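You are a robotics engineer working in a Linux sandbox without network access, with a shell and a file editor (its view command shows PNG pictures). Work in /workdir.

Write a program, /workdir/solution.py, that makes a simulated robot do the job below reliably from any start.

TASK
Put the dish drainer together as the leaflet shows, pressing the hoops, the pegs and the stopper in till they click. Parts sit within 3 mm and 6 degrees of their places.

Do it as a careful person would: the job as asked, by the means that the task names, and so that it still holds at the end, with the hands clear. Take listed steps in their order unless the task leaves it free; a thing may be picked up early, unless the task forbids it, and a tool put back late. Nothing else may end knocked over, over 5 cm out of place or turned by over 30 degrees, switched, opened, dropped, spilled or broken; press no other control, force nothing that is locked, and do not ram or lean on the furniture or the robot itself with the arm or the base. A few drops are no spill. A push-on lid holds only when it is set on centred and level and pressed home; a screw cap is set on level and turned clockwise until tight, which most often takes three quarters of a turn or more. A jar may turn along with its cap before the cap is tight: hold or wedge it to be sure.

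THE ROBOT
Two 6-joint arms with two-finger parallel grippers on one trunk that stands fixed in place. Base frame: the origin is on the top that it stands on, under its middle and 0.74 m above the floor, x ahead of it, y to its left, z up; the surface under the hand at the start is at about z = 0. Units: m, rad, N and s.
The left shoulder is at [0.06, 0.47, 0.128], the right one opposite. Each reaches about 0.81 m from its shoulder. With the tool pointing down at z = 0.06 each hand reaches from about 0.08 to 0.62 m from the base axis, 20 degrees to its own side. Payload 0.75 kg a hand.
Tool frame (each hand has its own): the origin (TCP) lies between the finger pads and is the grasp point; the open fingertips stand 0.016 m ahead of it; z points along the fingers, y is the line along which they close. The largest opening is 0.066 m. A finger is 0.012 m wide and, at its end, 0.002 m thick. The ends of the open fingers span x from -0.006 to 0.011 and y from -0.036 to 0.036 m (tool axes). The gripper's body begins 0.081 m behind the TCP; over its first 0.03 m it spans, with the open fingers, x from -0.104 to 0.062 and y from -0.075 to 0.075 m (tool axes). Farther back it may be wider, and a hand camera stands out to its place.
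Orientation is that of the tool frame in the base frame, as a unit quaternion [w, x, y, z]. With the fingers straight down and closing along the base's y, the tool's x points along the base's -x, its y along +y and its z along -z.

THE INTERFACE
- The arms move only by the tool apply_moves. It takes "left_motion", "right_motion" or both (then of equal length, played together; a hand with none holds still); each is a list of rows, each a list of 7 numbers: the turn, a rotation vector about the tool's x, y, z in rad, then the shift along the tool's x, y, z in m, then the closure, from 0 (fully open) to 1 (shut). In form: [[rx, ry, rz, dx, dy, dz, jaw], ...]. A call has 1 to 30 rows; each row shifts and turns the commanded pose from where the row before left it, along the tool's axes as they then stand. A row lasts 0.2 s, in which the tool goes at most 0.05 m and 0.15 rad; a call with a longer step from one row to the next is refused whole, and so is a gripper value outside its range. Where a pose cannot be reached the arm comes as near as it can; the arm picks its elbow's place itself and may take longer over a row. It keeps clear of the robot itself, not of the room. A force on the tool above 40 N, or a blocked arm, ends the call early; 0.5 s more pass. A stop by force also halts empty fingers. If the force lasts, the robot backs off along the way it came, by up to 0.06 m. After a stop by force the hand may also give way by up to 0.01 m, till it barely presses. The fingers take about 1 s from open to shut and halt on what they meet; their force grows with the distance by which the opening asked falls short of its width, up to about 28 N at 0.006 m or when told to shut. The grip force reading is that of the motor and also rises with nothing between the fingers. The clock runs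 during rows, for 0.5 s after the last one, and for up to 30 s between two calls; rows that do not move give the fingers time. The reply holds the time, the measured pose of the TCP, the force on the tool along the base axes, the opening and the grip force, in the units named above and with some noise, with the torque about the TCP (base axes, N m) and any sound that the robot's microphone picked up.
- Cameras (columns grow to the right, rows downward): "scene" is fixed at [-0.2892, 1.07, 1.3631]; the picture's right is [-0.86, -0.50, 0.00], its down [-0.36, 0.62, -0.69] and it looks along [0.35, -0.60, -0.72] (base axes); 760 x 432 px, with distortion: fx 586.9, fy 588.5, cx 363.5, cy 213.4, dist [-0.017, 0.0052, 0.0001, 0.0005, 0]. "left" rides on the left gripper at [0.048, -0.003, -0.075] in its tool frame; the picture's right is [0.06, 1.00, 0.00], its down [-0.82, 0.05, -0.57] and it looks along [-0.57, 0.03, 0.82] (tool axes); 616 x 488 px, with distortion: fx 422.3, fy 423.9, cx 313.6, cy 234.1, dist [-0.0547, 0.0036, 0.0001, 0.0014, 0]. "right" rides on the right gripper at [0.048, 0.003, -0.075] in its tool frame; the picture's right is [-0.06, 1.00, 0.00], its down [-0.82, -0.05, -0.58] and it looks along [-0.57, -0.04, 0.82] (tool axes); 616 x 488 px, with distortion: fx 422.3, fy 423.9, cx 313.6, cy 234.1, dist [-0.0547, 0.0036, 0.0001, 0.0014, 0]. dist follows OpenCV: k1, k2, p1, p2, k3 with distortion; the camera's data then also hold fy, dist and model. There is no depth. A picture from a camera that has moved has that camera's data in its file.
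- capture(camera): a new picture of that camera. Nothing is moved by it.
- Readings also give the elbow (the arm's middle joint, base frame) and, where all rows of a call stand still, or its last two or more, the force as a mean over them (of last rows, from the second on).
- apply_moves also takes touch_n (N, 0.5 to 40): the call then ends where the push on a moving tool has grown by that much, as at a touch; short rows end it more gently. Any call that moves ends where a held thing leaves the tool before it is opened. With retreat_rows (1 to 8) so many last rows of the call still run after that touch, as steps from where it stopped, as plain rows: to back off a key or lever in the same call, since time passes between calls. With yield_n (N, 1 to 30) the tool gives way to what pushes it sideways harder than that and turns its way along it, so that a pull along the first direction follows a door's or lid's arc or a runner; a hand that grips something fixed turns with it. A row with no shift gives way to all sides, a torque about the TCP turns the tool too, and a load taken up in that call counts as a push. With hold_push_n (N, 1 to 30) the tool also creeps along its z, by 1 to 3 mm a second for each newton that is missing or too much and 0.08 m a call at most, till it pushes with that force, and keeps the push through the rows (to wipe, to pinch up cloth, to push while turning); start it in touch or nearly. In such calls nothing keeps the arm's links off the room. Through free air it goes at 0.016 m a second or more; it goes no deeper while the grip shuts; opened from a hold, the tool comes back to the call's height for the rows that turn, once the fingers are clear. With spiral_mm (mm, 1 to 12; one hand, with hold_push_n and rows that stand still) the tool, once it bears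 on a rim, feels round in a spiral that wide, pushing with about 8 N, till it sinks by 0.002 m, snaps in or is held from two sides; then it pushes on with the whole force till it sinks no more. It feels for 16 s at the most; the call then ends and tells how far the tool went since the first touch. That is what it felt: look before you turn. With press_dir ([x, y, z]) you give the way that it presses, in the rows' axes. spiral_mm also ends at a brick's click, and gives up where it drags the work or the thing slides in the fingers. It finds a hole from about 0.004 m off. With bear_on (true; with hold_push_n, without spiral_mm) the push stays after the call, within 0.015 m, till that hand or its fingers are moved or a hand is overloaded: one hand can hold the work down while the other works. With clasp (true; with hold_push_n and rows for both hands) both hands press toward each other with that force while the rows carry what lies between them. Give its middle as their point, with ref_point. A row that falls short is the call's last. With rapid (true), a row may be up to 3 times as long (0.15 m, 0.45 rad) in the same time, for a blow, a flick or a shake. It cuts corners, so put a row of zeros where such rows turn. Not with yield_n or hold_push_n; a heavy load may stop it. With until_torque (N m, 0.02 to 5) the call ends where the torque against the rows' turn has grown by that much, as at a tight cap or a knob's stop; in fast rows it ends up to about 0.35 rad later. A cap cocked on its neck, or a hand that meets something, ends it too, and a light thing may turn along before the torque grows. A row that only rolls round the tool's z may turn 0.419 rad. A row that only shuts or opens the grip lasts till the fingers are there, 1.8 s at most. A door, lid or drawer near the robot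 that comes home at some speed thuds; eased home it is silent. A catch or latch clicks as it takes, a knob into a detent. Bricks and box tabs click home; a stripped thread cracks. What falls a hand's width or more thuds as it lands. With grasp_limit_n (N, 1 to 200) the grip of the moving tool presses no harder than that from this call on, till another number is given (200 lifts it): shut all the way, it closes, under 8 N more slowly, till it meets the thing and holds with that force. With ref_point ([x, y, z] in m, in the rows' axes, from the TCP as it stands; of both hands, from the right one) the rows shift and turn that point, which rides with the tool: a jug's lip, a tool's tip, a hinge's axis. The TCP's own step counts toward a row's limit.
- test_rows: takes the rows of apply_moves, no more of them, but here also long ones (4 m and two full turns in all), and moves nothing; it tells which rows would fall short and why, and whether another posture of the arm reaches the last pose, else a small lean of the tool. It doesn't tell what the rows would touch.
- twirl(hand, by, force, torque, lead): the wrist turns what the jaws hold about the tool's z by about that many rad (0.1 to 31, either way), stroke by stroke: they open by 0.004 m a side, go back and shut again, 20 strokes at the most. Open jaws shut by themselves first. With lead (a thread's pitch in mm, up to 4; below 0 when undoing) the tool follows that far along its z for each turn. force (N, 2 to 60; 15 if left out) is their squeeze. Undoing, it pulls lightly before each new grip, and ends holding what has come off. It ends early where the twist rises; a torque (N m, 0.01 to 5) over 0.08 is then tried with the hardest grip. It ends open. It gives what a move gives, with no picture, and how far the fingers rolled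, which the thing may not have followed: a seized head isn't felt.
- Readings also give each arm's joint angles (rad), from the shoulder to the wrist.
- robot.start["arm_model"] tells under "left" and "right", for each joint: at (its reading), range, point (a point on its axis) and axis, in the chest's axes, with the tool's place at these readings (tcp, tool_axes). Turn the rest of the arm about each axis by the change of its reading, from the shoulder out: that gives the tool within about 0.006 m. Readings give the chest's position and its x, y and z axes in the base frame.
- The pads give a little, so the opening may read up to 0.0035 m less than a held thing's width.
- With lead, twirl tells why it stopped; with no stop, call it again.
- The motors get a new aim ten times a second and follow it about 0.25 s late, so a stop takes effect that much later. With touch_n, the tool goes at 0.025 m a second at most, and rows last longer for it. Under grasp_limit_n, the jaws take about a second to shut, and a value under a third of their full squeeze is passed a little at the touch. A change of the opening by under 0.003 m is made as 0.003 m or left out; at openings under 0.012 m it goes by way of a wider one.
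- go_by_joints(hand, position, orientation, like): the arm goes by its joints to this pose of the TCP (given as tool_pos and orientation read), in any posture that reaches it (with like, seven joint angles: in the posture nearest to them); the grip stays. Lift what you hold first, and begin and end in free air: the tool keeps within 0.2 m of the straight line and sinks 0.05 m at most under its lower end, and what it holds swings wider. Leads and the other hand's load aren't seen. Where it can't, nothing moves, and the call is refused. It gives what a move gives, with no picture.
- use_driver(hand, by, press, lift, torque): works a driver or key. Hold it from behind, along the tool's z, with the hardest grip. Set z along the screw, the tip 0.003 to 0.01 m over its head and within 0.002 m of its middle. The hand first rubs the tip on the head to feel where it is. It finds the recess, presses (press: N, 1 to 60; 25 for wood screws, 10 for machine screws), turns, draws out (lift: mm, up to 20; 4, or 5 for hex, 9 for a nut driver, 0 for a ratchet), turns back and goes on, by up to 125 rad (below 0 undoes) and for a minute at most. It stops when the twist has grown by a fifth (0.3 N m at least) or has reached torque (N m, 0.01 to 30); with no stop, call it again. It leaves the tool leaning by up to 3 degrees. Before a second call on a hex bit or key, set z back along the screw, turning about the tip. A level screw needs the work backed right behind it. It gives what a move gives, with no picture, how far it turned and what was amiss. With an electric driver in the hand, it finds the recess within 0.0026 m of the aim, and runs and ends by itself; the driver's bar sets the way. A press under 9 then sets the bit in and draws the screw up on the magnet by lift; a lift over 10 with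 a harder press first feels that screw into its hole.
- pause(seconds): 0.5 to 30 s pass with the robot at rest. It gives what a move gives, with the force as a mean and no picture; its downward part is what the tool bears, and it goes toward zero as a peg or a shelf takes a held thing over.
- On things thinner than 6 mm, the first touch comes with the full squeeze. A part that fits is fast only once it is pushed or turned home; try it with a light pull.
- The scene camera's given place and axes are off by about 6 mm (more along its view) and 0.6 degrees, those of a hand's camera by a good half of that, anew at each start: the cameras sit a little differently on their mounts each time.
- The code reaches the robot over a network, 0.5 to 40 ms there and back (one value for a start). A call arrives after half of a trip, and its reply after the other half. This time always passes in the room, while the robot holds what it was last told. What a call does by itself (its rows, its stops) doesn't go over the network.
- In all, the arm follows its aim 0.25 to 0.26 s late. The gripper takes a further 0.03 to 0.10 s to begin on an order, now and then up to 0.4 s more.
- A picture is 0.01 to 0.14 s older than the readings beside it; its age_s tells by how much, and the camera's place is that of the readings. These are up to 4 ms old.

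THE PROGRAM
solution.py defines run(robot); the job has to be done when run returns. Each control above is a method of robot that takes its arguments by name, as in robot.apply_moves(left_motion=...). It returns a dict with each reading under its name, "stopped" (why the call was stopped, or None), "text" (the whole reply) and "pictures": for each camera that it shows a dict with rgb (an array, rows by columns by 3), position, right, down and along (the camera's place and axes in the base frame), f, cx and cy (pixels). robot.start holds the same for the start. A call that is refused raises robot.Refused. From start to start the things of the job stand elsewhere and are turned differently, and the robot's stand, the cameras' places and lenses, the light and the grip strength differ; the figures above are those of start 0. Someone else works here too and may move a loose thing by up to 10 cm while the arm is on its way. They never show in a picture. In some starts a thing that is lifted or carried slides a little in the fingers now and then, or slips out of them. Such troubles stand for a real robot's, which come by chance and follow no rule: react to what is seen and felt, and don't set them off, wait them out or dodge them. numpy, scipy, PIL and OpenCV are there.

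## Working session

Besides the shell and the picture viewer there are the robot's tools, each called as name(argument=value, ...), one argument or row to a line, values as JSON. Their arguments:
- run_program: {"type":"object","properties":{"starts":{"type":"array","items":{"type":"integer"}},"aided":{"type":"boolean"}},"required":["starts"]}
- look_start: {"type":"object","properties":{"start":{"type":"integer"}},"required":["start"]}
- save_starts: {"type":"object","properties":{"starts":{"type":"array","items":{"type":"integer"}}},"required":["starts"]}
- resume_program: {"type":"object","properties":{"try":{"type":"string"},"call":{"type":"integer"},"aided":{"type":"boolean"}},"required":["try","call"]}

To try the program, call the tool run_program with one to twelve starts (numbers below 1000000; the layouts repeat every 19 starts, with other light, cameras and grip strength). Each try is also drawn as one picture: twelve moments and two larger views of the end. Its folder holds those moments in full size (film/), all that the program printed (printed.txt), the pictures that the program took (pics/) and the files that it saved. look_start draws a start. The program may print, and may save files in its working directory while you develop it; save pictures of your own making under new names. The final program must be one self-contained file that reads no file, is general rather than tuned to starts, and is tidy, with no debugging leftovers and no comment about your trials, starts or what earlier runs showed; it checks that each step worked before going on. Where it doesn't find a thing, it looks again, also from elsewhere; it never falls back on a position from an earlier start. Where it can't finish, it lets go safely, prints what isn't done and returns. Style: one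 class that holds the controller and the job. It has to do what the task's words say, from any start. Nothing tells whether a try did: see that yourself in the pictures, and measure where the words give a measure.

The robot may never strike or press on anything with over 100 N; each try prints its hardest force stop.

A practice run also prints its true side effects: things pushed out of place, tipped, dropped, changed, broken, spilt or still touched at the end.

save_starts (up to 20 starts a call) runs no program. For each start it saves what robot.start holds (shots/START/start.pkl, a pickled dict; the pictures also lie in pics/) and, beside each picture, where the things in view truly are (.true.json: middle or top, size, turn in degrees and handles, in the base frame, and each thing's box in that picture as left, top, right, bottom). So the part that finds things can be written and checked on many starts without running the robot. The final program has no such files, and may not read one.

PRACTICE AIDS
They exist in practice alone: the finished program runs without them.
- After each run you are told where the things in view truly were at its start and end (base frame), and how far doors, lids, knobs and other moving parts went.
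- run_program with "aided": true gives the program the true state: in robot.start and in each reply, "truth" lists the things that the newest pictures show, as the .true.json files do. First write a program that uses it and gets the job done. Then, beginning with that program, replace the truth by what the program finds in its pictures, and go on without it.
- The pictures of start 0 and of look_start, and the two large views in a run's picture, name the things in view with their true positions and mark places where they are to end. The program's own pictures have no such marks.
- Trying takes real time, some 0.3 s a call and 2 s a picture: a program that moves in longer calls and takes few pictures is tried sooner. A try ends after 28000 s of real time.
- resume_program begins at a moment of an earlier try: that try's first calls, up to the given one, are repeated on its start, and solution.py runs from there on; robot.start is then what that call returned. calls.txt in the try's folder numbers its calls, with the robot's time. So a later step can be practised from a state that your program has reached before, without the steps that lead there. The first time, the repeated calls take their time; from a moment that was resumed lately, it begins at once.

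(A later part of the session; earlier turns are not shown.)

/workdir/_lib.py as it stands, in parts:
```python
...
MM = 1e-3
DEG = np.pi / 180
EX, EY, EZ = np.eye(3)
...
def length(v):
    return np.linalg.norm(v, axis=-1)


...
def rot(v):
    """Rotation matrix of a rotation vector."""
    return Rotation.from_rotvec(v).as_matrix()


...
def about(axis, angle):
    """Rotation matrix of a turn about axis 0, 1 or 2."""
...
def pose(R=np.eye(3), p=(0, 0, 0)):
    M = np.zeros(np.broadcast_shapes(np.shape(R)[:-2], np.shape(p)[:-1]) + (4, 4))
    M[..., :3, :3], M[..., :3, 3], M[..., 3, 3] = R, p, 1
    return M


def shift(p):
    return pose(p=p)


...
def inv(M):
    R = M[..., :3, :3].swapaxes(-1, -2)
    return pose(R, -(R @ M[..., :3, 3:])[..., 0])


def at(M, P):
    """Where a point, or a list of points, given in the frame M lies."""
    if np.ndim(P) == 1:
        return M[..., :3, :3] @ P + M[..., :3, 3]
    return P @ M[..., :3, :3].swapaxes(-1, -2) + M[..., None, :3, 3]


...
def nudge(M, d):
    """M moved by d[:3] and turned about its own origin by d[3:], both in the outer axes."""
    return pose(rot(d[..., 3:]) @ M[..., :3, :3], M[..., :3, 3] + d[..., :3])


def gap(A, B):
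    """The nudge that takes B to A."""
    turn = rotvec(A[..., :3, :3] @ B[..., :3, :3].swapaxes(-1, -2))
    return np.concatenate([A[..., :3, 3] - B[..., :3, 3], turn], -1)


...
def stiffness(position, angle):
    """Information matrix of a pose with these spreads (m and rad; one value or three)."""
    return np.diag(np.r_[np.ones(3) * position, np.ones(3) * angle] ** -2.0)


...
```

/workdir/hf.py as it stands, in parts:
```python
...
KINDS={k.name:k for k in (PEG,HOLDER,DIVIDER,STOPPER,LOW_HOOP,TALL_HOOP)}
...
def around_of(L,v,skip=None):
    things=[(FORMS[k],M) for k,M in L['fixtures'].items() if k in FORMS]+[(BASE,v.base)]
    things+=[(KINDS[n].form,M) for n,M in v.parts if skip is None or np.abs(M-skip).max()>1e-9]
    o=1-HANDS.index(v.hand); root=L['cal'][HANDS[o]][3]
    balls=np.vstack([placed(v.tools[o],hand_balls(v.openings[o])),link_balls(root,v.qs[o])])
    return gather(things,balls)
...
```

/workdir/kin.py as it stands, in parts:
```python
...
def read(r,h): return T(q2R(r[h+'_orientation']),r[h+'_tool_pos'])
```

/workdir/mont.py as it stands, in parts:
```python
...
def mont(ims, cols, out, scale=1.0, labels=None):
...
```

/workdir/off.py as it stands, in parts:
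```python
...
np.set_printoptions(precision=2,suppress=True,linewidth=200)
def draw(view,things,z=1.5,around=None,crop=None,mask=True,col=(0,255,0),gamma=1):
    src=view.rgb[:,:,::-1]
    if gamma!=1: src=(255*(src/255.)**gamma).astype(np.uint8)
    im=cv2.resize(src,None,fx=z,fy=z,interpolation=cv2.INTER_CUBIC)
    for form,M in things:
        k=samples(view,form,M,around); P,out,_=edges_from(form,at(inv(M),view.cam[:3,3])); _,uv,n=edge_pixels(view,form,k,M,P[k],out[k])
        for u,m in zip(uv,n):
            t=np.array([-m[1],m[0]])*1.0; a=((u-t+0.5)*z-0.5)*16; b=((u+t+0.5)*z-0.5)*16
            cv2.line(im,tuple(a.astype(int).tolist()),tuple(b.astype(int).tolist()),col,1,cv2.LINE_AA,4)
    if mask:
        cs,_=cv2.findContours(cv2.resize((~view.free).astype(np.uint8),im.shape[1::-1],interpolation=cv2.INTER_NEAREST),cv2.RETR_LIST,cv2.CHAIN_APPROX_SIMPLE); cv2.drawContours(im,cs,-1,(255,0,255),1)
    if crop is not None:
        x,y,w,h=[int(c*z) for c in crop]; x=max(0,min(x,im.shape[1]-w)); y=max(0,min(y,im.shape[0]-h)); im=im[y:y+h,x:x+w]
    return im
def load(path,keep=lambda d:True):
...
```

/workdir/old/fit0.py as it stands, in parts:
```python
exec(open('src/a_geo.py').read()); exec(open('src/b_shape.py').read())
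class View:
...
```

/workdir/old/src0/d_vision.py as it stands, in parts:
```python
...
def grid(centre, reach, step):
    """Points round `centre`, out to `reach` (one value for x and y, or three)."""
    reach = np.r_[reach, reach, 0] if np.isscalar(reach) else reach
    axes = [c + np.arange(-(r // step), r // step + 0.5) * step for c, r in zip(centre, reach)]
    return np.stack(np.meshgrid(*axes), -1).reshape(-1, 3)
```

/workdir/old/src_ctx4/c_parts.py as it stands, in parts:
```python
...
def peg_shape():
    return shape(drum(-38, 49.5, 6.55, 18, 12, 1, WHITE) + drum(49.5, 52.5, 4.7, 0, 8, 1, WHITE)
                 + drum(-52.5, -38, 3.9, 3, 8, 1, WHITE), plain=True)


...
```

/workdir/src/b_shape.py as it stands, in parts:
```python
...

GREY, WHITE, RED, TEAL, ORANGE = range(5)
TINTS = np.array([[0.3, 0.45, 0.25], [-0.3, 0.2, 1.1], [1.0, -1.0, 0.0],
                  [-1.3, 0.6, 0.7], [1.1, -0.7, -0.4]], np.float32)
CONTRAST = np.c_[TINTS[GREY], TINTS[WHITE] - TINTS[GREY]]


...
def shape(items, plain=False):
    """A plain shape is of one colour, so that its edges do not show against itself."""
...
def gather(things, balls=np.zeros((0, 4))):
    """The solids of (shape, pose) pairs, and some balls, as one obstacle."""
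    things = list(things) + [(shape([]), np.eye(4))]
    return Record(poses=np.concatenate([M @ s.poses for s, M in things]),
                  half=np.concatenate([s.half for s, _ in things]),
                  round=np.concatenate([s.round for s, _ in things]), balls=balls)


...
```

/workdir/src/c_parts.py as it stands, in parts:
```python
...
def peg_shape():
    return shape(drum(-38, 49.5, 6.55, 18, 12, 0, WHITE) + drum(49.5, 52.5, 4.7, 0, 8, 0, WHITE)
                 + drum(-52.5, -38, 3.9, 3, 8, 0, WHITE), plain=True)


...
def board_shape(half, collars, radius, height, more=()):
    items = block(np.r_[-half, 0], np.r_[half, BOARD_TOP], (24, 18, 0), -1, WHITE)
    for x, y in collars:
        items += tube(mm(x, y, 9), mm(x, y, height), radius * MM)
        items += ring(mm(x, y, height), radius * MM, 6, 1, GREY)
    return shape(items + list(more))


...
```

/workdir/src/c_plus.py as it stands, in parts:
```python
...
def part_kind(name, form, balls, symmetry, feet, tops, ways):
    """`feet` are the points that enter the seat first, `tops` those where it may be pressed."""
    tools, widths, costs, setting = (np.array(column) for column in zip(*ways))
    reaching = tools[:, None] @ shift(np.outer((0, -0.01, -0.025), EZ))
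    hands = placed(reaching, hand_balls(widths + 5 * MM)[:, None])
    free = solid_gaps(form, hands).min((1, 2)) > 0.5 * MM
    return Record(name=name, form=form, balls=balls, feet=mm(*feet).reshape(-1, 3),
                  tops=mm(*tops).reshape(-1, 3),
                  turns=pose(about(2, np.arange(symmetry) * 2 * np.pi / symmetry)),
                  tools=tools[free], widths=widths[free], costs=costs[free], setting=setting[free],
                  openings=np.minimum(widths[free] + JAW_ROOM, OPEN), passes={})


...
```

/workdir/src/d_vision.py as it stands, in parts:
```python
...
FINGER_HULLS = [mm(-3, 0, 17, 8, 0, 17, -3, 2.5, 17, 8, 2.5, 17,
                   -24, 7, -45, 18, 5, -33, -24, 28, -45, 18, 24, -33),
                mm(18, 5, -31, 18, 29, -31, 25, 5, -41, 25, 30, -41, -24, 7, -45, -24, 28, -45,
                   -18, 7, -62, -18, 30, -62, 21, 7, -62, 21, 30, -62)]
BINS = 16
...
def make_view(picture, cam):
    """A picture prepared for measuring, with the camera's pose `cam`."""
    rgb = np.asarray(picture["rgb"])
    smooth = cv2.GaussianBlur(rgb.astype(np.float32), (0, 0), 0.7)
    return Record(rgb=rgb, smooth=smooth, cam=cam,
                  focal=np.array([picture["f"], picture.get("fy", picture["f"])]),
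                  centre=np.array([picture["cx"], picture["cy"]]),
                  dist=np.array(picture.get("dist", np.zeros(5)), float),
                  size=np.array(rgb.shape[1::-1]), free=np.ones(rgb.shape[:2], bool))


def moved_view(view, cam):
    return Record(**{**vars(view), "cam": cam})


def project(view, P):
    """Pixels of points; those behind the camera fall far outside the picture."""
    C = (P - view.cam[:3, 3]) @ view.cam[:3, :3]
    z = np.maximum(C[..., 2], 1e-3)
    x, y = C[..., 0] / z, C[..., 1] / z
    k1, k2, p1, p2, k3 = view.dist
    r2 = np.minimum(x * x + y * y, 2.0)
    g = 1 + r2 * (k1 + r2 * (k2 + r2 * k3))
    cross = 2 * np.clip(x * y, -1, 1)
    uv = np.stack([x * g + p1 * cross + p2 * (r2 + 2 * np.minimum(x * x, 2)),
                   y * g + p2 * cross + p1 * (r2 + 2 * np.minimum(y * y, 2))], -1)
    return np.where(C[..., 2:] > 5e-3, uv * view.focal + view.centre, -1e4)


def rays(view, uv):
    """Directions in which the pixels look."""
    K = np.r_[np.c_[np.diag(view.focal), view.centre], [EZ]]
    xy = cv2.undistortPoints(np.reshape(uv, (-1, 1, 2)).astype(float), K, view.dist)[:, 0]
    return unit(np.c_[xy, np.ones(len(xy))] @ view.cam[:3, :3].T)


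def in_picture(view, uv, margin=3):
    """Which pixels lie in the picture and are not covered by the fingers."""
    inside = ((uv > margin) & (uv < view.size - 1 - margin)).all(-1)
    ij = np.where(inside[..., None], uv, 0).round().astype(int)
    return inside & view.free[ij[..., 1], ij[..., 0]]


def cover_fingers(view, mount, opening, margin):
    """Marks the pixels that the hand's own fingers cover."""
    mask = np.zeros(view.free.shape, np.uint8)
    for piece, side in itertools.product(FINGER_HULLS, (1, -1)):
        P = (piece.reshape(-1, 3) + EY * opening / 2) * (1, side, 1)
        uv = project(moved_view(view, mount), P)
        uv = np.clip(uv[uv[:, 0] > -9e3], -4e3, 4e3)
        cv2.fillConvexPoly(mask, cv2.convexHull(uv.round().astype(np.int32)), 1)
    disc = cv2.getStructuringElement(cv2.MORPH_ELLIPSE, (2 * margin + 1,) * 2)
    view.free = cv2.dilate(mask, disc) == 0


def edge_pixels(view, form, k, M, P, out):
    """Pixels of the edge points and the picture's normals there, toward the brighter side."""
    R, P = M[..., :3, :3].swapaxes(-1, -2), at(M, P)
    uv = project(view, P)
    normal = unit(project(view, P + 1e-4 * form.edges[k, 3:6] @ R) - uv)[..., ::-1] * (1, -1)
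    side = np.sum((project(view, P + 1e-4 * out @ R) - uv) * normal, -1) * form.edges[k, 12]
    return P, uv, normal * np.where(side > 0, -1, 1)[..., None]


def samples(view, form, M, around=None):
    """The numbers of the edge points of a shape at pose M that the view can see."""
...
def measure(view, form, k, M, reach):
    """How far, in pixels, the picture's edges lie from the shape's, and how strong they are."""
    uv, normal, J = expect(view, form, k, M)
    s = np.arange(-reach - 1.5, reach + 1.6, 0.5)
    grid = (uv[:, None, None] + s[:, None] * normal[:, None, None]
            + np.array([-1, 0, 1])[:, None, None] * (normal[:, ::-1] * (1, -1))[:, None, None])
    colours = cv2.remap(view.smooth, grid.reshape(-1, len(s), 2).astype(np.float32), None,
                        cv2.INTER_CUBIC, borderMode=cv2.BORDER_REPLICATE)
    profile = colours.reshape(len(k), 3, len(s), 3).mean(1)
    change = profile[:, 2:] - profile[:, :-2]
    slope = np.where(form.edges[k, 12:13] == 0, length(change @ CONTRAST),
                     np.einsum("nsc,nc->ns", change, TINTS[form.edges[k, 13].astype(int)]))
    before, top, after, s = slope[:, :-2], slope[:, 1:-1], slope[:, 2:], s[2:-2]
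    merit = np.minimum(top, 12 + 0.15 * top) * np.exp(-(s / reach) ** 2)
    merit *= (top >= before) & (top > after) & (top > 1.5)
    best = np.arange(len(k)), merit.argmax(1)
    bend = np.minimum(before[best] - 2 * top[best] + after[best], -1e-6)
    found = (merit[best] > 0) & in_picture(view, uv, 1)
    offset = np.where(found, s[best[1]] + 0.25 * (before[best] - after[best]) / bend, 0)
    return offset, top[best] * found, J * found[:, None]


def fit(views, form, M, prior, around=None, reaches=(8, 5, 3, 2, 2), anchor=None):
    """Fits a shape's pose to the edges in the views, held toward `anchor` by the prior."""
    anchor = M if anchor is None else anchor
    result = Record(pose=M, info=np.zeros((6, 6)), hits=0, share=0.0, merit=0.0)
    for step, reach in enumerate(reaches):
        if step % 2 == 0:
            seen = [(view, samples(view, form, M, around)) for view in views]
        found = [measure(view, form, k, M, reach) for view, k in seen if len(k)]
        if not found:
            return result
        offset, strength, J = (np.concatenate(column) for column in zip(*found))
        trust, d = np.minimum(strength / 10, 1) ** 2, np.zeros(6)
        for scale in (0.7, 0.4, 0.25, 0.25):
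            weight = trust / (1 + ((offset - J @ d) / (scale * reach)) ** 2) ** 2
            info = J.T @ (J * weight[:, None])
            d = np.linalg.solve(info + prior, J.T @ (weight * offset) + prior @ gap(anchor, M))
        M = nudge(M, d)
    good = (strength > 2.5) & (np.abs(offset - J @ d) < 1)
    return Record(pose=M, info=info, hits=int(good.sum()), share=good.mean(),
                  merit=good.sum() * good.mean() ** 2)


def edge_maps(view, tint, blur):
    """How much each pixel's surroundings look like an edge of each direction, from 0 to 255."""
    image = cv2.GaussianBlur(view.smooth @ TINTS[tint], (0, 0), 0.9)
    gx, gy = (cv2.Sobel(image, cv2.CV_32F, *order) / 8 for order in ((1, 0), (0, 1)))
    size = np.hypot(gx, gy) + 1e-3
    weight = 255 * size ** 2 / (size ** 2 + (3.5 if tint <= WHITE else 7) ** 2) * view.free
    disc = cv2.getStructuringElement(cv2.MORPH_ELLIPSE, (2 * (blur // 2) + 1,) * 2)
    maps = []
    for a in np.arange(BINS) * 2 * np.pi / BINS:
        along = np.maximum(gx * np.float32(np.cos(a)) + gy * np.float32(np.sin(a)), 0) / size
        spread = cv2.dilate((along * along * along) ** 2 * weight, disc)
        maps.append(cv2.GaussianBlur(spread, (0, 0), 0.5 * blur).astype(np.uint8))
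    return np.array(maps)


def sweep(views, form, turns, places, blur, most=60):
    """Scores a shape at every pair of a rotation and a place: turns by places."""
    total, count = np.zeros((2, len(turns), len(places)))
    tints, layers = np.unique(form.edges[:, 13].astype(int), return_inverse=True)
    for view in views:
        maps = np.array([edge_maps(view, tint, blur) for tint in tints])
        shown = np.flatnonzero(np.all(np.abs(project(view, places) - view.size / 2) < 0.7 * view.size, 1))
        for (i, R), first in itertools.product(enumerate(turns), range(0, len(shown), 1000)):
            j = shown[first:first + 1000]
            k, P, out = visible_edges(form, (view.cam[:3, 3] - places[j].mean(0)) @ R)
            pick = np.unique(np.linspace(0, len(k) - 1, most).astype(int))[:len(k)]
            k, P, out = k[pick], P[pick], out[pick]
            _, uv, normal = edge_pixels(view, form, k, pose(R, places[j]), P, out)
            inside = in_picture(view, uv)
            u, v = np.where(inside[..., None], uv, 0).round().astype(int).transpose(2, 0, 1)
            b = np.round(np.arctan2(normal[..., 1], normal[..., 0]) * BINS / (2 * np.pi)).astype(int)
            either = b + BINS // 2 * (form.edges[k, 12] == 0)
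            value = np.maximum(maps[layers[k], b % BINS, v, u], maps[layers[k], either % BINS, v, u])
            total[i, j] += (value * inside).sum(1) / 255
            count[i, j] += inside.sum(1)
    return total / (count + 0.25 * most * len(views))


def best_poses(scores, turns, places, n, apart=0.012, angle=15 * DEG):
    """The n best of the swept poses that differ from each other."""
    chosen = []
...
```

View /workdir/v/a.png

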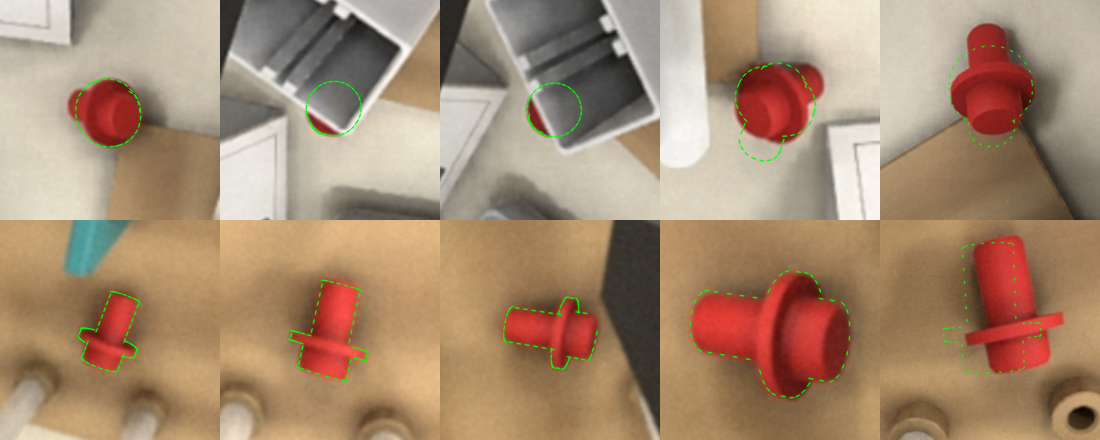

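```bash
cd /workdir; mkdir -p old/c5; cp src/*.py old/c5/; python3 - <<'E'
p='src/b_shape.py'; s=open(p).read()
s=s.replace('''GREY, WHITE, RED, TEAL, ORANGE = range(5)
TINTS = np.array([[0.3, 0.45, 0.25], [-0.3, 0.2, 1.1], [1.0, -1.0, 0.0],
                  [-1.3, 0.6, 0.7], [1.1, -0.7, -0.4]], np.float32)
CONTRAST = np.c_[TINTS[GREY], TINTS[WHITE] - TINTS[GREY]]
''','''# The mixes of red, green and blue in which things stand out. White things may be lighter or
# darker than what lies behind them, so their edges count in either sense and in two mixes.
WHITE, GREY, WOOD, RED, TEAL, ORANGE = range(6)
TINTS = np.array([[-0.6, -0.25, 0.85], [0.3, 0.45, 0.25], [0.3, -0.2, -1.1], [1.0, -1.0, 0.0],
                  [-1.3, 0.6, 0.7], [1.1, -0.7, -0.4]], np.float32)
''')
open(p,'w').write(s)
p='src/c_parts.py'; s=open(p).read()
s=s.replace(", 0, WHITE",", 1, WHITE").replace("(24, 18, 0), -1, WHITE)","(24, 18, 0), 1, WOOD)")
open(p,'w').write(s)
p='src/d_vision.py'; s=open(p).read()
old=s[s.index('    slope = np.where(form.edges[k, 12:13] == 0'):s.index('    before, top, after, s =')]
s=s.replace(old,'''    tint = form.edges[k, 13].astype(int)
    slope = np.where(tint[:, None] == WHITE, length(change @ TINTS[[WHITE, GREY]].T),
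                     np.einsum("nsc,nc->ns", change, TINTS[tint]))
''')
old=s[s.index('def cover_fingers'):s.index('def edge_pixels')]
s=s.replace(old,'''def covered(view, hulls, margin):
    """The view without the pixels that these convex bodies, given by their corners, cover."""
    mask = np.zeros(view.free.shape, np.uint8)
    for corners in hulls:
        uv = project(view, corners)
        uv = np.clip(uv[uv[:, 0] > -9e3], -4e3, 4e3)
        if len(uv):
            cv2.fillConvexPoly(mask, cv2.convexHull(uv.round().astype(np.int32)), 1)
    return Record(**{**vars(view), "free": view.free & (cv2.dilate(mask, disc(margin)) == 0)})


def finger_hulls(tool, opening):
    return [at(tool, (piece.reshape(-1, 3) + EY * opening / 2) * (1, side, 1))
            for piece, side in itertools.product(FINGER_HULLS, (1, -1))]


def solid_hulls(solids):
    return at(solids.poses, solids.half[:, None] * list(itertools.product((1, -1), repeat=3)))


def disc(radius):
    return cv2.getStructuringElement(cv2.MORPH_ELLIPSE, (2 * radius + 1,) * 2)


''')
old=s[s.index('def edge_maps'):]
s=s.replace(old,'''def edge_maps(view, tint, blur):
    """How much each pixel's surroundings look like an edge of each direction, from 0 to 255."""
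    image = cv2.GaussianBlur(view.smooth, (0, 0), 0.9)
    slopes = np.array([[cv2.Sobel(image @ TINTS[mix], cv2.CV_32F, *order) / 8
                        for order in ((1, 0), (0, 1))]
                       for mix in ((WHITE, GREY) if tint == WHITE else (tint,))])
    sizes = np.hypot(slopes[:, 0], slopes[:, 1]) + 1e-3
    gx, gy = np.where(sizes[0] > sizes[-1], slopes[0], slopes[-1]) / sizes.max(0)
    weight = 255 / (1 + ((3.5 if tint <= WOOD else 7) / sizes.max(0)) ** 2) * view.free
    maps = []
    for a in np.arange(BINS // 2 if tint == WHITE else BINS) * 2 * np.pi / BINS:
        along = gx * np.float32(np.cos(a)) + gy * np.float32(np.sin(a))
        along = along * (along if tint == WHITE else np.maximum(along, 0))
        spread = cv2.dilate((along * along * along * weight).astype(np.uint8), disc(blur // 2))
        maps.append(cv2.GaussianBlur(spread, (0, 0), 0.5 * blur))
    return np.array(maps * (BINS // len(maps)))


def likeness(views, form, blur, most):
    """A function that tells for many poses how well the views bear out `most` of a shape's
    edge points there, from 0 to 1."""
    E = form.edges[np.unique(np.linspace(0, len(form.edges) - 1, most).astype(int))].astype(np.float32)
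    P, along, face, other_face, inside, radius = *np.split(E[:, :12].T, 4), E[:, 12], E[:, 14]
    side = np.cross(along, face + other_face, axis=0)
    tints, layer = np.unique(E[:, 13].astype(int), return_inverse=True)
    maps = [np.array([edge_maps(view, tint, blur) for tint in tints]) for view in views]

    def tally(view, edges, poses):
        C = (inv(view.cam) @ poses).astype(np.float32)
        eye = inv(C)[:, :3, 3].astype(np.float32)
        facing, other, sense = (eye @ v - np.sum(P * v, 0) for v in (face, other_face, side))
        spots, tangents = C[:, :3, :3] @ P + C[:, :3, 3:], C[:, :3, :3] @ along
        out = np.cross(spots, tangents, axis=1)
        out *= (np.where((sense > 0) & (radius == 0), -1, 1).astype(np.float32)
                / np.sqrt(np.sum(out * out, 1) + 1e-12))[:, None]
        uv = pixels(view, *np.moveaxis(spots + radius * out, 1, 0))
        counts = in_picture(view, uv) & (facing * other <= 0) & ((sense <= 0) | (radius == 0))
        u, v = np.moveaxis((uv * counts[..., None] + 0.5).astype(int), -1, 0)
        bins = np.arctan2(-inside * out[:, 1], -inside * out[:, 0]) * (BINS / (2 * np.pi))
        values = edges[layer, np.rint(bins).astype(int) % BINS, v, u]
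        return np.array([np.sum(values * counts, 1) / 255, counts.sum(1)])

    def score(poses):
        total, count = np.hstack([sum(tally(*pair, block) for pair in zip(views, maps))
                                  for block in np.array_split(poses, len(poses) * most // 40000 + 1)])
        return total / (count + 0.15 * len(E) * len(views))
    return score


def best_poses(scores, poses, n, apart=0.012, angle=15 * DEG):
    """The n best of the poses that differ from each other."""
    poses, chosen = poses[np.argsort(-scores)[:60 * n]], []
    while len(poses) and len(chosen) < n:
        chosen.append(poses[0])
        alike = np.sum(poses[:, :3, :3] * poses[0, :3, :3], (1, 2)) > 1 + 2 * np.cos(angle)
        poses = poses[~alike | (length(poses[:, :3, 3] - poses[0, :3, 3]) > apart)]
    return np.array(chosen)


def best_fit(views, form, poses, blur, prior, around):
    reaches = (1.5 * blur + 1, 1.5 * blur + 1, blur + 2, blur + 1, 4, 3, 2, 2)
    return max((fit(views, form, M, prior, around, reaches) for M in poses),
               key=lambda found: found.merit)


def search(views, form, turns, places, blur, prior, around=None, tries=5, most=100):
    """The best fit of a shape that starts from one of these rotations and places."""
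    poses = pose(turns[:, None], places).reshape(-1, 4, 4)
    scores = likeness(views, form, blur, most)(poses)
    return best_fit(views, form, best_poses(scores, poses, tries), blur, prior, around)


def hunt(views, kind, poses, around, random):
    """The best fit of a part that is reached from any of these rough poses, as they are moved
    at random toward better likeness in ever sharper pictures."""
    for blur, most, keep in ((9, 40, 400), (5, 80, 80), (3, 160, 24)):
        score = likeness(views, kind.form, blur, most)
        if blur < 9:
            poses = np.concatenate([poses, poses @ pose(about(0, np.pi))])
        poses = best_poses(score(poses), poses, keep, 1.5 * blur * MM, 2.5 * blur * DEG)
        spread = 0.7 * blur * MM * np.repeat((1, 1.6 / kind.size), 3)
        for share in (1, 1, 0.7, 0.7, 0.5, 0.5, 0.3):
            steps = random.normal(size=(16, len(poses), 6)) * spread * share
            steps[0] = 0
            moved = nudge(np.tile(poses, (16, 1, 1)), steps.reshape(-1, 6))
            poses = moved.reshape(16, -1, 4, 4)[score(moved).reshape(16, -1).argmax(0), range(len(poses))]
    poses = best_poses(score(poses), poses, 8, 3 * MM, 8 * DEG)
    return best_fit(views, kind.form, poses, 3, stiffness(5 * MM, 15 * DEG), around)


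def coloured(views, tint, places):
    """For each place, the share of the views that show it in this colour."""
    yes, seen = np.zeros((2, len(places)))
    for view in views:
        uv = project(view, places)
        inside = in_picture(view, uv)
        r, g, b = np.log(view.smooth[tuple(uv[inside].round().astype(int).T[::-1])] + 8).T
        yes[inside] += {RED: (r - g > 0.75) & (g - b < 0.5), TEAL: g - r > 0.25,
                        ORANGE: (r - g > 0.38) & (g - b > 0.5) & (r > 5)}[tint]
        seen[inside] += 1
    return yes / (seen + 0.5)


def resting(kind, spots, solids, random):
    """Poses in which a part might come to rest over these spots: turned at random, let down
    on the solids, and then tipped, more or less, the way that it sinks."""
    corner = spots[:, :2].min(0) - 0.1
    x, y = (np.arange(low, high, 0.004) for low, high in zip(corner, spots[:, :2].max(0) + 0.1))
    heights = np.zeros((len(x), len(y)), np.float32)
    for hull in sorted(solid_hulls(solids), key=lambda hull: hull[:, 2].max()):
        if 0 < hull[:, 2].max() < 0.14:
            cells = np.rint((hull[:, 1::-1] - corner[::-1]) / 0.004).astype(np.int32)
            cv2.fillConvexPoly(heights, cv2.convexHull(cells), float(hull[:, 2].max()))
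    balls = kind.skin.astype(np.float32)

    def height(R, spots):
        P = R @ balls[:, :3].T
        i, j = np.moveaxis(np.rint((P[:, :2] + (spots[:, :2] - corner)[..., None]) / 0.004).astype(int), 1, 0)
        return np.max(heights[i, j] + balls[:, 3] - P[:, 2], 1)

    poses = []
    for block in np.array_split(spots, len(spots) // 2000 + 1):
        R = rot(random.normal(0, 2, block.shape)).astype(np.float32)
        low = height(R, block)
        for step in np.geomspace(0.5, 0.04, 14):
            tipped = rot(random.normal(0, step, block.shape) * (1, 1, 0)).astype(np.float32) @ R
            lower = height(tipped, block)
            better = lower < low
            R[better], low[better] = tipped[better], lower[better]
        poses.append(pose(R, np.c_[block[:, :2], low]))
    return np.concatenate(poses)
''')
old=s[s.index('def project'):s.index('def rays')]
s=s.replace(old,'''def pixels(view, x, y, z):
    """Pixels of points in the camera's frame; those behind it fall far outside the picture."""
    k1, k2, p1, p2, k3 = view.dist
    x, y = x / np.maximum(z, 1e-3), y / np.maximum(z, 1e-3)
    r2 = np.minimum(x * x + y * y, 2.0)
    g = 1 + r2 * (k1 + r2 * (k2 + r2 * k3))
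    cross = 2 * np.clip(x * y, -1, 1)
    u = (x * g + p1 * cross + p2 * (r2 + 2 * np.minimum(x * x, 2))) * view.focal[0] + view.centre[0]
    v = (y * g + p2 * cross + p1 * (r2 + 2 * np.minimum(y * y, 2))) * view.focal[1] + view.centre[1]
    return np.stack([np.where(z > 5e-3, u, -1e4), v], -1)


def project(view, P):
    return pixels(view, *np.moveaxis((P - view.cam[:3, 3]) @ view.cam[:3, :3], -1, 0))


''')
old=s[s.index('def rays'):s.index('def in_picture')]
s=s.replace(old,'')
old=s[s.index('def in_picture'):s.index('def covered')]
s=s.replace(old,'''def in_picture(view, uv, margin=3):
    """Which pixels lie in the picture and are not covered."""
    u, v = uv[..., 0], uv[..., 1]
    inside = (np.minimum(u, v) > margin) & (u < view.size[0] - 1 - margin) & (v < view.size[1] - 1 - margin)
    return inside & view.free[(v * inside + 0.5).astype(int), (u * inside + 0.5).astype(int)]


''')
old=s[s.index('    return Record(rgb=rgb, smooth'):s.index('def moved_view')]
s=s.replace(old,'''    return Record(rgb=rgb, smooth=smooth, cam=cam,
                  focal=(float(picture["f"]), float(picture.get("fy", picture["f"]))),
                  centre=(float(picture["cx"]), float(picture["cy"])),
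                  dist=[float(k) for k in picture.get("dist", np.zeros(5))],
                  size=rgb.shape[1::-1], free=np.ones(rgb.shape[:2], bool))


''')
open(p,'w').write(s)
p='src/c_plus.py'; s=open(p).read()
s=s.replace('''    return Record(name=name, form=form, balls=balls, feet=''','''    outward = rot(np.random.default_rng(0).normal(0, 2, (300, 3)))[:, 0]
    skin = np.union1d(np.argmax(outward @ balls[:, :3].T, 1), np.linspace(0, len(balls) - 1, 12).astype(int))
    tint = int(form.edges[:, 13].max())
    return Record(name=name, form=form, balls=balls, skin=balls[skin], tint=tint if tint >= RED else None,
                  patch=form.edges[form.edges[:, 13] == tint, :3],
                  size=length(form.edges[:, :3]).max(), feet=''')
open(p,'w').write(s)
p='off.py'; s=open(p).read()
s=s.replace("def draw(","def cover_fingers(v,mount,opening,m):\n    v.free=np.ones_like(v.free); v.free=covered(v,finger_hulls(v.cam@inv(mount),opening),m).free\ndef draw(")
open(p,'w').write(s)
E
grep -n "WHITE" src/c_parts.py; cat > fd.py <<'E'
from hf import *
rng=np.random.default_rng(0)
def rough(kind,views,middle,reach,around,n):
    if kind.tint is None:
        return resting(kind,middle+rng.uniform(-1,1,(n,3))*reach,around,rng)
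    places=grid(np.r_[middle[:2],0.07],(reach,reach,0.066),0.004); votes=coloured(views,kind.tint,places)**8+1e-30
    places=places[rng.choice(len(places),n,p=votes/votes.sum())]
    own=kind.patch[rng.integers(len(kind.patch),size=(2,n))].mean(0)
    M=pose(rot(rng.normal(0,2,(n,3))),places)@shift(-own)
    return M[at(M,kind.skin[:,:3])[...,2].min(1)>-0.008]
def find(L,V,kind,middle,reach,n=100000):
    v=V[-1]; a=around_of(L,v); known=gather([(KINDS[k].form,M) for k,M in v.parts])
    W=[covered(w,solid_hulls(known),2) for w in V]
    t=time.process_time(); P=rough(kind,W,middle,reach,a,n); t1=time.process_time()
    f=hunt(W,kind,P,a,rng)
    print(v.tag,kind.name,len(V),len(P),'hits',f.hits,'%.2f'%f.share,f.pose[:3,3]/MM,'tilt %.0f'%(np.arccos(f.pose[2,2])/DEG),'%.0f+%.0fs'%(t1-t,time.process_time()-t1),flush=True)
    return f,a
if __name__=='__main__':
    import re
    ims=[]; run=sys.argv[1]; txt=open('runs/'+run+'/printed.txt').read()
    tags=list(dict.fromkeys(d['tag'] for d in pickle.load(open('runs/'+run+'/log.pkl','rb'))['views'] if d['tag'].startswith('drop')))
    for tag in tags:
        if len(sys.argv)>2 and not re.search(sys.argv[2],tag): continue
        L=load('runs/'+run,lambda d:d['tag']==tag); V=L['V']; kind=KINDS[tag.split(' ',1)[1]]
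        aim=[at(v.cam,np.array([0,-.2,1])*(v.cam[2,3]-.03)/-(v.cam[:3,:3]@[0,-.2,1])[2]) for v in V]; middle=np.mean(aim,0)*(1,1,0)
        f,a=find(L,V,kind,middle,0.16)
        c=sorted(V,key=lambda v:-len(samples(v,kind.form,f.pose,a)))[:2]
        for v in c:
            u=project(v,f.pose[:3,3]); ims.append(draw(v,[(kind.form,f.pose)],1.0,a,(u[0]-110,u[1]-110,220,220),False))
    mont(ims,6,'v/%s.png'%run)
E
python3 fd.py 009_start3 > o1.txt 2>&1 & python3 fd.py 009_start7 > o2.txt 2>&1; wait; cat o1.txt o2.txt
```

```text
56:    return shape(drum(-38, 49.5, 6.55, 18, 12, 1, WHITE) + drum(49.5, 52.5, 4.7, 0, 8, 1, WHITE)
57:                 + drum(-52.5, -38, 3.9, 3, 8, 1, WHITE), plain=True)
76:        items += frame(side * rim, half - 0.3 * MM, (8, 10), 1, WHITE, side * EZ, corner)
77:    items += frame(rim, half - 3 * MM, (8, 10), 1, WHITE, cut=3 * MM)
81:            items += points(between(axis - rim, axis + rim, 12), way, x * EX, y * EY, 1, WHITE, corner)
111:        items += points(between(a, b, 30), unit(b - a), np.cross(unit(b - a), lean[:3, 0]), 0, 1, WHITE)
drop81 peg peg 6 100000 hits 158 0.68 [ 278.7  -159.54   24.75] tilt 91 1+5s
drop107 low hoop low hoop 5 62388 hits 334 0.86 [296.44 256.58  44.36] tilt 86 0+5s
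drop131 stopper stopper 5 98153 hits 209 0.95 [ 365.56 -184.68   12.2 ] tilt 110 1+4s
drop172 holder holder 6 100000 hits 661 0.95 [ 355.43 -212.09   70.65] tilt 21 1+6s
drop197 divider divider 5 63457 hits 268 0.90 [303.18 -67.83  29.13] tilt 109 0+4s
drop225 tall hoop tall hoop 5 53607 hits 580 0.91 [276.55 195.51  50.1 ] tilt 52 0+5s
drop248 divider divider 5 84619 hits 154 0.95 [ 214.04 -504.76   55.81] tilt 180 0+4s
drop272 holder holder 5 100000 hits 386 0.83 [ 316.45 -194.25   50.24] tilt 78 1+5s
drop98 low hoop low hoop 6 43804 hits 384 0.79 [259.99 143.01  30.  ] tilt 95 0+5s
drop127 tall hoop tall hoop 6 97749 hits 409 0.94 [407.05 391.19  69.65] tilt 0 0+6s
drop153 peg peg 6 100000 hits 302 0.95 [274.48  -5.92  21.21] tilt 77 1+5s
drop178 holder holder 5 100000 hits 405 0.76 [ 374.55 -161.27   58.49] tilt 81 1+5s
drop215 low hoop low hoop 6 38852 hits 458 0.97 [421.13 235.15  41.94] tilt 180 0+4s
drop245 tall hoop tall hoop 5 61482 hits 539 0.89 [427.48 361.01  25.2 ] tilt 90 0+4s
drop269 divider divider 5 64985 hits 299 0.92 [ 453.46 -116.88   22.31] tilt 107 0+4s
drop292 holder holder 5 100000 hits 469 0.87 [ 482.86 -219.33   57.84] tilt 0 1+5s
```

View /workdir/v/009_start3.png

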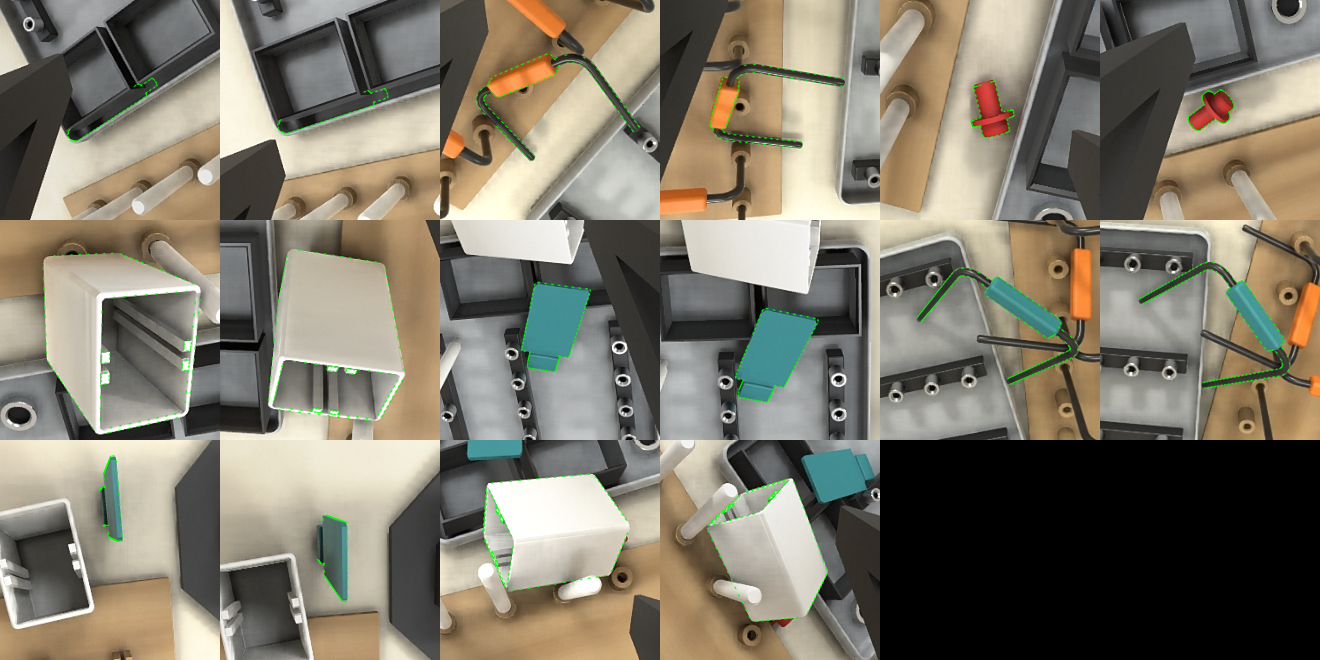

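```bash
cd /workdir; python3 fd.py 009_start8
```

```text
drop79 peg peg 6 100000 hits 139 0.68 [ 386.7  -107.61   16.56] tilt 107 1+5s
drop105 low hoop low hoop 6 94286 hits 367 0.90 [324.53 394.1   49.15] tilt 2 0+6s
drop137 tall hoop tall hoop 5 91565 hits 494 0.93 [358.62 298.87  63.11] tilt 25 0+5s
drop174 holder holder 6 100000 hits 381 0.95 [ 483.22 -207.57   56.79] tilt 0 1+6s
drop199 divider divider 5 66280 hits 238 0.91 [ 380.24 -221.57   20.82] tilt 98 0+4s
drop231 tall hoop tall hoop 6 89823 hits 596 0.91 [364.32 268.82  62.29] tilt 26 0+5s
drop256 divider divider 6 64400 hits 301 0.85 [ 270.86 -244.15   32.11] tilt 91 0+4s
```

```bash
cd /workdir; python3 - <<'E'
p='src/d_vision.py'; s=open(p).read()
old=s[s.index('def coloured'):]
s=s.replace(old,'''def coloured(views, tint, places):
    """For each place, the share of the views that show it in this colour."""
    yes, seen = np.zeros((2, len(places)))
    for view in views:
        uv = project(view, places)
        inside = in_picture(view, uv)
        colours = np.log(view.smooth[tuple(uv[inside].round().astype(int).T[::-1])] + 8)
        (r, g, b), shade = colours.T, colours - np.log(np.percentile(view.rgb[::8, ::8], 85, (0, 1)) + 8)
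        yes[inside] += {RED: (r - g > 0.75) & (g - b < 0.5), TEAL: g - r > 0.25,
                        ORANGE: (r - g > 0.38) & (g - b > 0.5) & (r > 5),
                        WHITE: (shade.min(1) > -0.85) & (np.ptp(shade, axis=1) < 0.3)}[tint]
        seen[inside] += 1
    return yes / (seen + 0.5)


def resting(kind, spots, solids, random):
    """Poses in which a part might come to rest over these spots. It is let down on the solids,
    upright or turned at random, and unless upright it is tipped the way that it sinks."""
    corner, cell = spots[:, :2].min(0) - 0.1, 4 * MM
    heights = np.zeros((np.ptp(spots[:, :2], axis=0) // cell + 0.21 // cell).astype(int), np.float32)
    for hull in sorted(solid_hulls(solids), key=lambda hull: hull[:, 2].max()):
        if 0 < hull[:, 2].max() < 0.14:
            cells = np.rint((hull[:, :2] - corner) / cell).astype(np.int32)[:, ::-1]
            cv2.fillConvexPoly(heights, cv2.convexHull(cells), float(hull[:, 2].max()))

    def height(R, spots):
        P = R @ kind.skin[:, :3].T
        cells = np.rint((P[:, :2] + (spots[:, :2] - corner)[..., None]) / cell).astype(int)
        return np.max(heights[cells[:, 0], cells[:, 1]] + kind.skin[:, 3] - P[:, 2], 1)

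    poses = []
    for n, block in enumerate(np.array_split(spots, len(spots) // 2000 + 4)):
        standing = n % 4 == 0
        R = rot(random.normal(0, 0.08 if standing else 2, block.shape))
        R = R @ about(2, random.uniform(0, 2 * np.pi, len(block)))
        low = height(R, block)
        for step in () if standing else np.geomspace(0.5, 0.04, 14):
            tipped = rot(random.normal(0, step, block.shape) * (1, 1, 0)) @ R
            lower = height(tipped, block)
            better = lower < low
            R[better], low[better] = tipped[better], lower[better]
        poses.append(pose(R, np.c_[block[:, :2], low]))
    return np.concatenate(poses)


def rough_poses(views, kind, middle, reach, solids, random, n):
    """Where to begin the hunt for a part: a white one wherever it could rest, another
    wherever the views show its colour."""
    if kind.tint == WHITE:
        return resting(kind, middle + random.uniform(-reach, reach, (n, 3)), solids, random)
    places = grid(np.r_[middle[:2], 0.07], (reach, reach, 0.066), 0.004)
    votes = coloured(views, kind.tint, places) ** 8 + 1e-30
    places = places[random.choice(len(places), n, p=votes / votes.sum())]
    own = kind.patch[random.integers(len(kind.patch), size=(2, n))].mean(0)
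    poses = pose(rot(random.normal(0, 2, (n, 3))), places) @ shift(-own)
    return poses[(poses[:, 2] @ np.c_[kind.skin[:, :3], np.ones(len(kind.skin))].T).min(1) > -8 * MM]


def looks_like(views, kind, found, share):
    """Whether a fit has enough edges to it, and the part's colour between them."""
    body = at(found.pose, (kind.patch + kind.patch.mean(0)) / 2)
    return found.hits > 45 and found.share > share and coloured(views, kind.tint, body).mean() > 0.5
''')
s=s.replace("result = Record(pose=M, info=np.zeros((6, 6)), hits=0, share=0.0, merit=0.0)","result = Record(pose=M, shown=0, hits=0, share=0.0, merit=0.0)")
s=s.replace("return Record(pose=M, info=info, hits=int(good.sum()),","return Record(pose=M, shown=len(good), hits=int(good.sum()),")
s=s.replace('''def fit(views, form, M, prior, around=None, reaches=(8, 5, 3, 2, 2), anchor=None):
    """Fits a shape's pose to the edges in the views, held toward `anchor` by the prior."""
    anchor = M if anchor is None else anchor
    result = Record(pose=M, shown=0, hits=0, share=0.0, merit=0.0)
''','''def fit(views, form, start, prior, around=None, reaches=(8, 5, 3, 2, 2)):
    """Fits a shape's pose to the edges in the views, held toward `start` by the prior. Tells
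    how many edge points should show, and how many of them and what share were hit."""
    M = start
''').replace("            return result\n","            return Record(pose=start, shown=0, hits=0, share=0.0, merit=0.0)\n").replace("prior @ gap(anchor, M))","prior @ gap(start, M))")
open(p,'w').write(s)
p='src/c_plus.py'; s=open(p).read()
s=s.replace('''    tint = int(form.edges[:, 13].max())
''','''    tint = form.edges[0, 13]
''').replace("tint=tint if tint >= RED else None,","tint=tint,")
open(p,'w').write(s)
E
cat > fd.py <<'E'
from hf import *
rng=np.random.default_rng(0)
def find(L,V,kind,middle,reach,n=100000,drop=None):
    v=V[-1]
    if drop: v=Record(**{**vars(v),'parts':[p for p in v.parts if p[0] not in drop]})
    a=around_of(L,v); known=gather([(KINDS[k].form,M) for k,M in v.parts])
    W=[covered(w,solid_hulls(known),2) for w in V]
    t=time.process_time(); P=rough_poses(W,kind,middle,reach,a,rng,n); t1=time.process_time()
    f=hunt(W,kind,P,a,rng); body=at(f.pose,(kind.patch+kind.patch.mean(0))/2)
    print(v.tag,'|',kind.name,len(V),'hits',f.hits,'%.2f'%f.share,'col %.2f'%coloured(W,kind.tint,body).mean(),(f.pose[:3,3]/MM).round(),'tilt %.0f'%(np.arccos(f.pose[2,2])/DEG),'%.0f+%.0fs'%(t1-t,time.process_time()-t1),flush=True)
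    return f,a
def middle_of(V): return np.mean([at(v.cam,np.array([0,-.2,1])*(v.cam[2,3]-.03)/-(v.cam[:3,:3]@[0,-.2,1])[2]) for v in V],0)*(1,1,0)
if __name__=='__main__':
  import re
  for run in sys.argv[3:]:
    ims=[]
    tags=list(dict.fromkeys(d['tag'] for d in pickle.load(open('runs/'+run+'/log.pkl','rb'))['views'] if d['tag'].startswith('drop')))
    for tag in tags:
        if not re.search(sys.argv[1],tag): continue
        L=load('runs/'+run,lambda d:d['tag']==tag); V=L['V']
        for kind in [KINDS[tag.split(' ',1)[1]]] if sys.argv[2]=='own' else [KINDS[k] for k in sys.argv[2].split(',')]:
            f,a=find(L,V,kind,middle_of(V),0.16)
            v=max(V,key=lambda v:len(samples(v,kind.form,f.pose,a)))
            u=project(v,f.pose[:3,3]); ims.append(draw(v,[(kind.form,f.pose)],0.8,a,(u[0]-110,u[1]-110,220,220),False))
    mont(ims,7,'v/%s.png'%run)
E
python3 fd.py . peg 009_start3 009_start8 > o1.txt 2>&1 & python3 fd.py . peg,holder 009_start7 > o2.txt 2>&1; wait; cat o1.txt o2.txt
```

```text
drop81 peg | peg 6 hits 283 0.96 col 0.92 [ 319. -241.   62.] tilt 1 0+6s
drop107 low hoop | peg 5 hits 72 0.72 col 0.36 [334. 104.  20.] tilt 90 0+5s
drop131 stopper | peg 5 hits 91 0.68 col 0.75 [507. -91.  16.] tilt 79 0+5s
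drop172 holder | peg 6 hits 65 0.69 col 0.83 [506. -83.  12.] tilt 81 0+5s
drop197 divider | peg 5 hits 231 0.94 col 0.90 [ 314. -246.   61.] tilt 11 0+5s
drop225 tall hoop | peg 5 hits 156 0.85 col 0.37 [233. 111.  24.] tilt 90 0+4s
drop248 divider | peg 5 hits 32 0.43 col 0.91 [ 132. -393.    7.] tilt 60 0+5s
drop272 holder | peg 5 hits 214 0.99 col 0.90 [ 319. -249.   62.] tilt 11 0+4s
drop79 peg | peg 6 hits 264 0.90 col 0.92 [ 260. -187.   62.] tilt 0 0+6s
drop105 low hoop | peg 6 hits 137 0.42 col 0.01 [326. 399.  76.] tilt 112 0+6s
drop137 tall hoop | peg 5 hits 99 0.61 col 0.21 [374. 200.  21.] tilt 91 0+5s
drop174 holder | peg 6 hits 269 0.90 col 0.92 [321. -68.  29.] tilt 111 0+6s
drop199 divider | peg 5 hits 223 0.90 col 0.91 [320. -68.  30.] tilt 111 0+5s
drop231 tall hoop | peg 6 hits 115 0.65 col 0.38 [275. 192.  24.] tilt 90 0+6s
drop256 divider | peg 6 hits 51 0.59 col 0.06 [ 264. -302.    3.] tilt 143 0+5s
drop98 low hoop | peg 6 hits 330 0.97 col 0.92 [275.  -6.  21.] tilt 78 0+6s
drop98 low hoop | holder 6 hits 172 0.61 col 0.61 [314. -35.  18.] tilt 116 0+6s
drop127 tall hoop | peg 6 hits 77 0.46 col 0.15 [410. 346.  62.] tilt 177 0+5s
drop127 tall hoop | holder 6 hits 159 0.34 col 0.45 [324. 366.  62.] tilt 28 0+7s
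drop153 peg | peg 6 hits 304 0.95 col 0.92 [275.  -6.  21.] tilt 77 0+6s
drop153 peg | holder 6 hits 187 0.44 col 0.61 [233. -10.  51.] tilt 113 0+7s
drop178 holder | peg 5 hits 179 0.94 col 0.87 [275.  -6.  20.] tilt 78 0+4s
drop178 holder | holder 5 hits 405 0.76 col 0.91 [ 375. -161.   58.] tilt 81 0+5s
drop215 low hoop | peg 6 hits 122 0.54 col 0.00 [421. 236.   9.] tilt 72 0+5s
drop215 low hoop | holder 6 hits 226 0.50 col 0.39 [271. 158.  35.] tilt 113 0+6s
drop245 tall hoop | peg 5 hits 103 0.56 col 0.00 [422. 234.   8.] tilt 75 0+4s
drop245 tall hoop | holder 5 hits 43 0.77 col 0.82 [591. 166.  35.] tilt 94 0+5s
drop269 divider | peg 5 hits 207 0.92 col 0.89 [275.  -6.  21.] tilt 77 0+5s
drop269 divider | holder 5 hits 206 0.52 col 0.84 [242.  -1.  61.] tilt 104 0+5s
drop292 holder | peg 5 hits 80 0.65 col 0.91 [559. -87.  14.] tilt 115 0+5s
drop292 holder | holder 5 hits 468 0.87 col 0.52 [ 483. -219.   58.] tilt 0 0+5s
```

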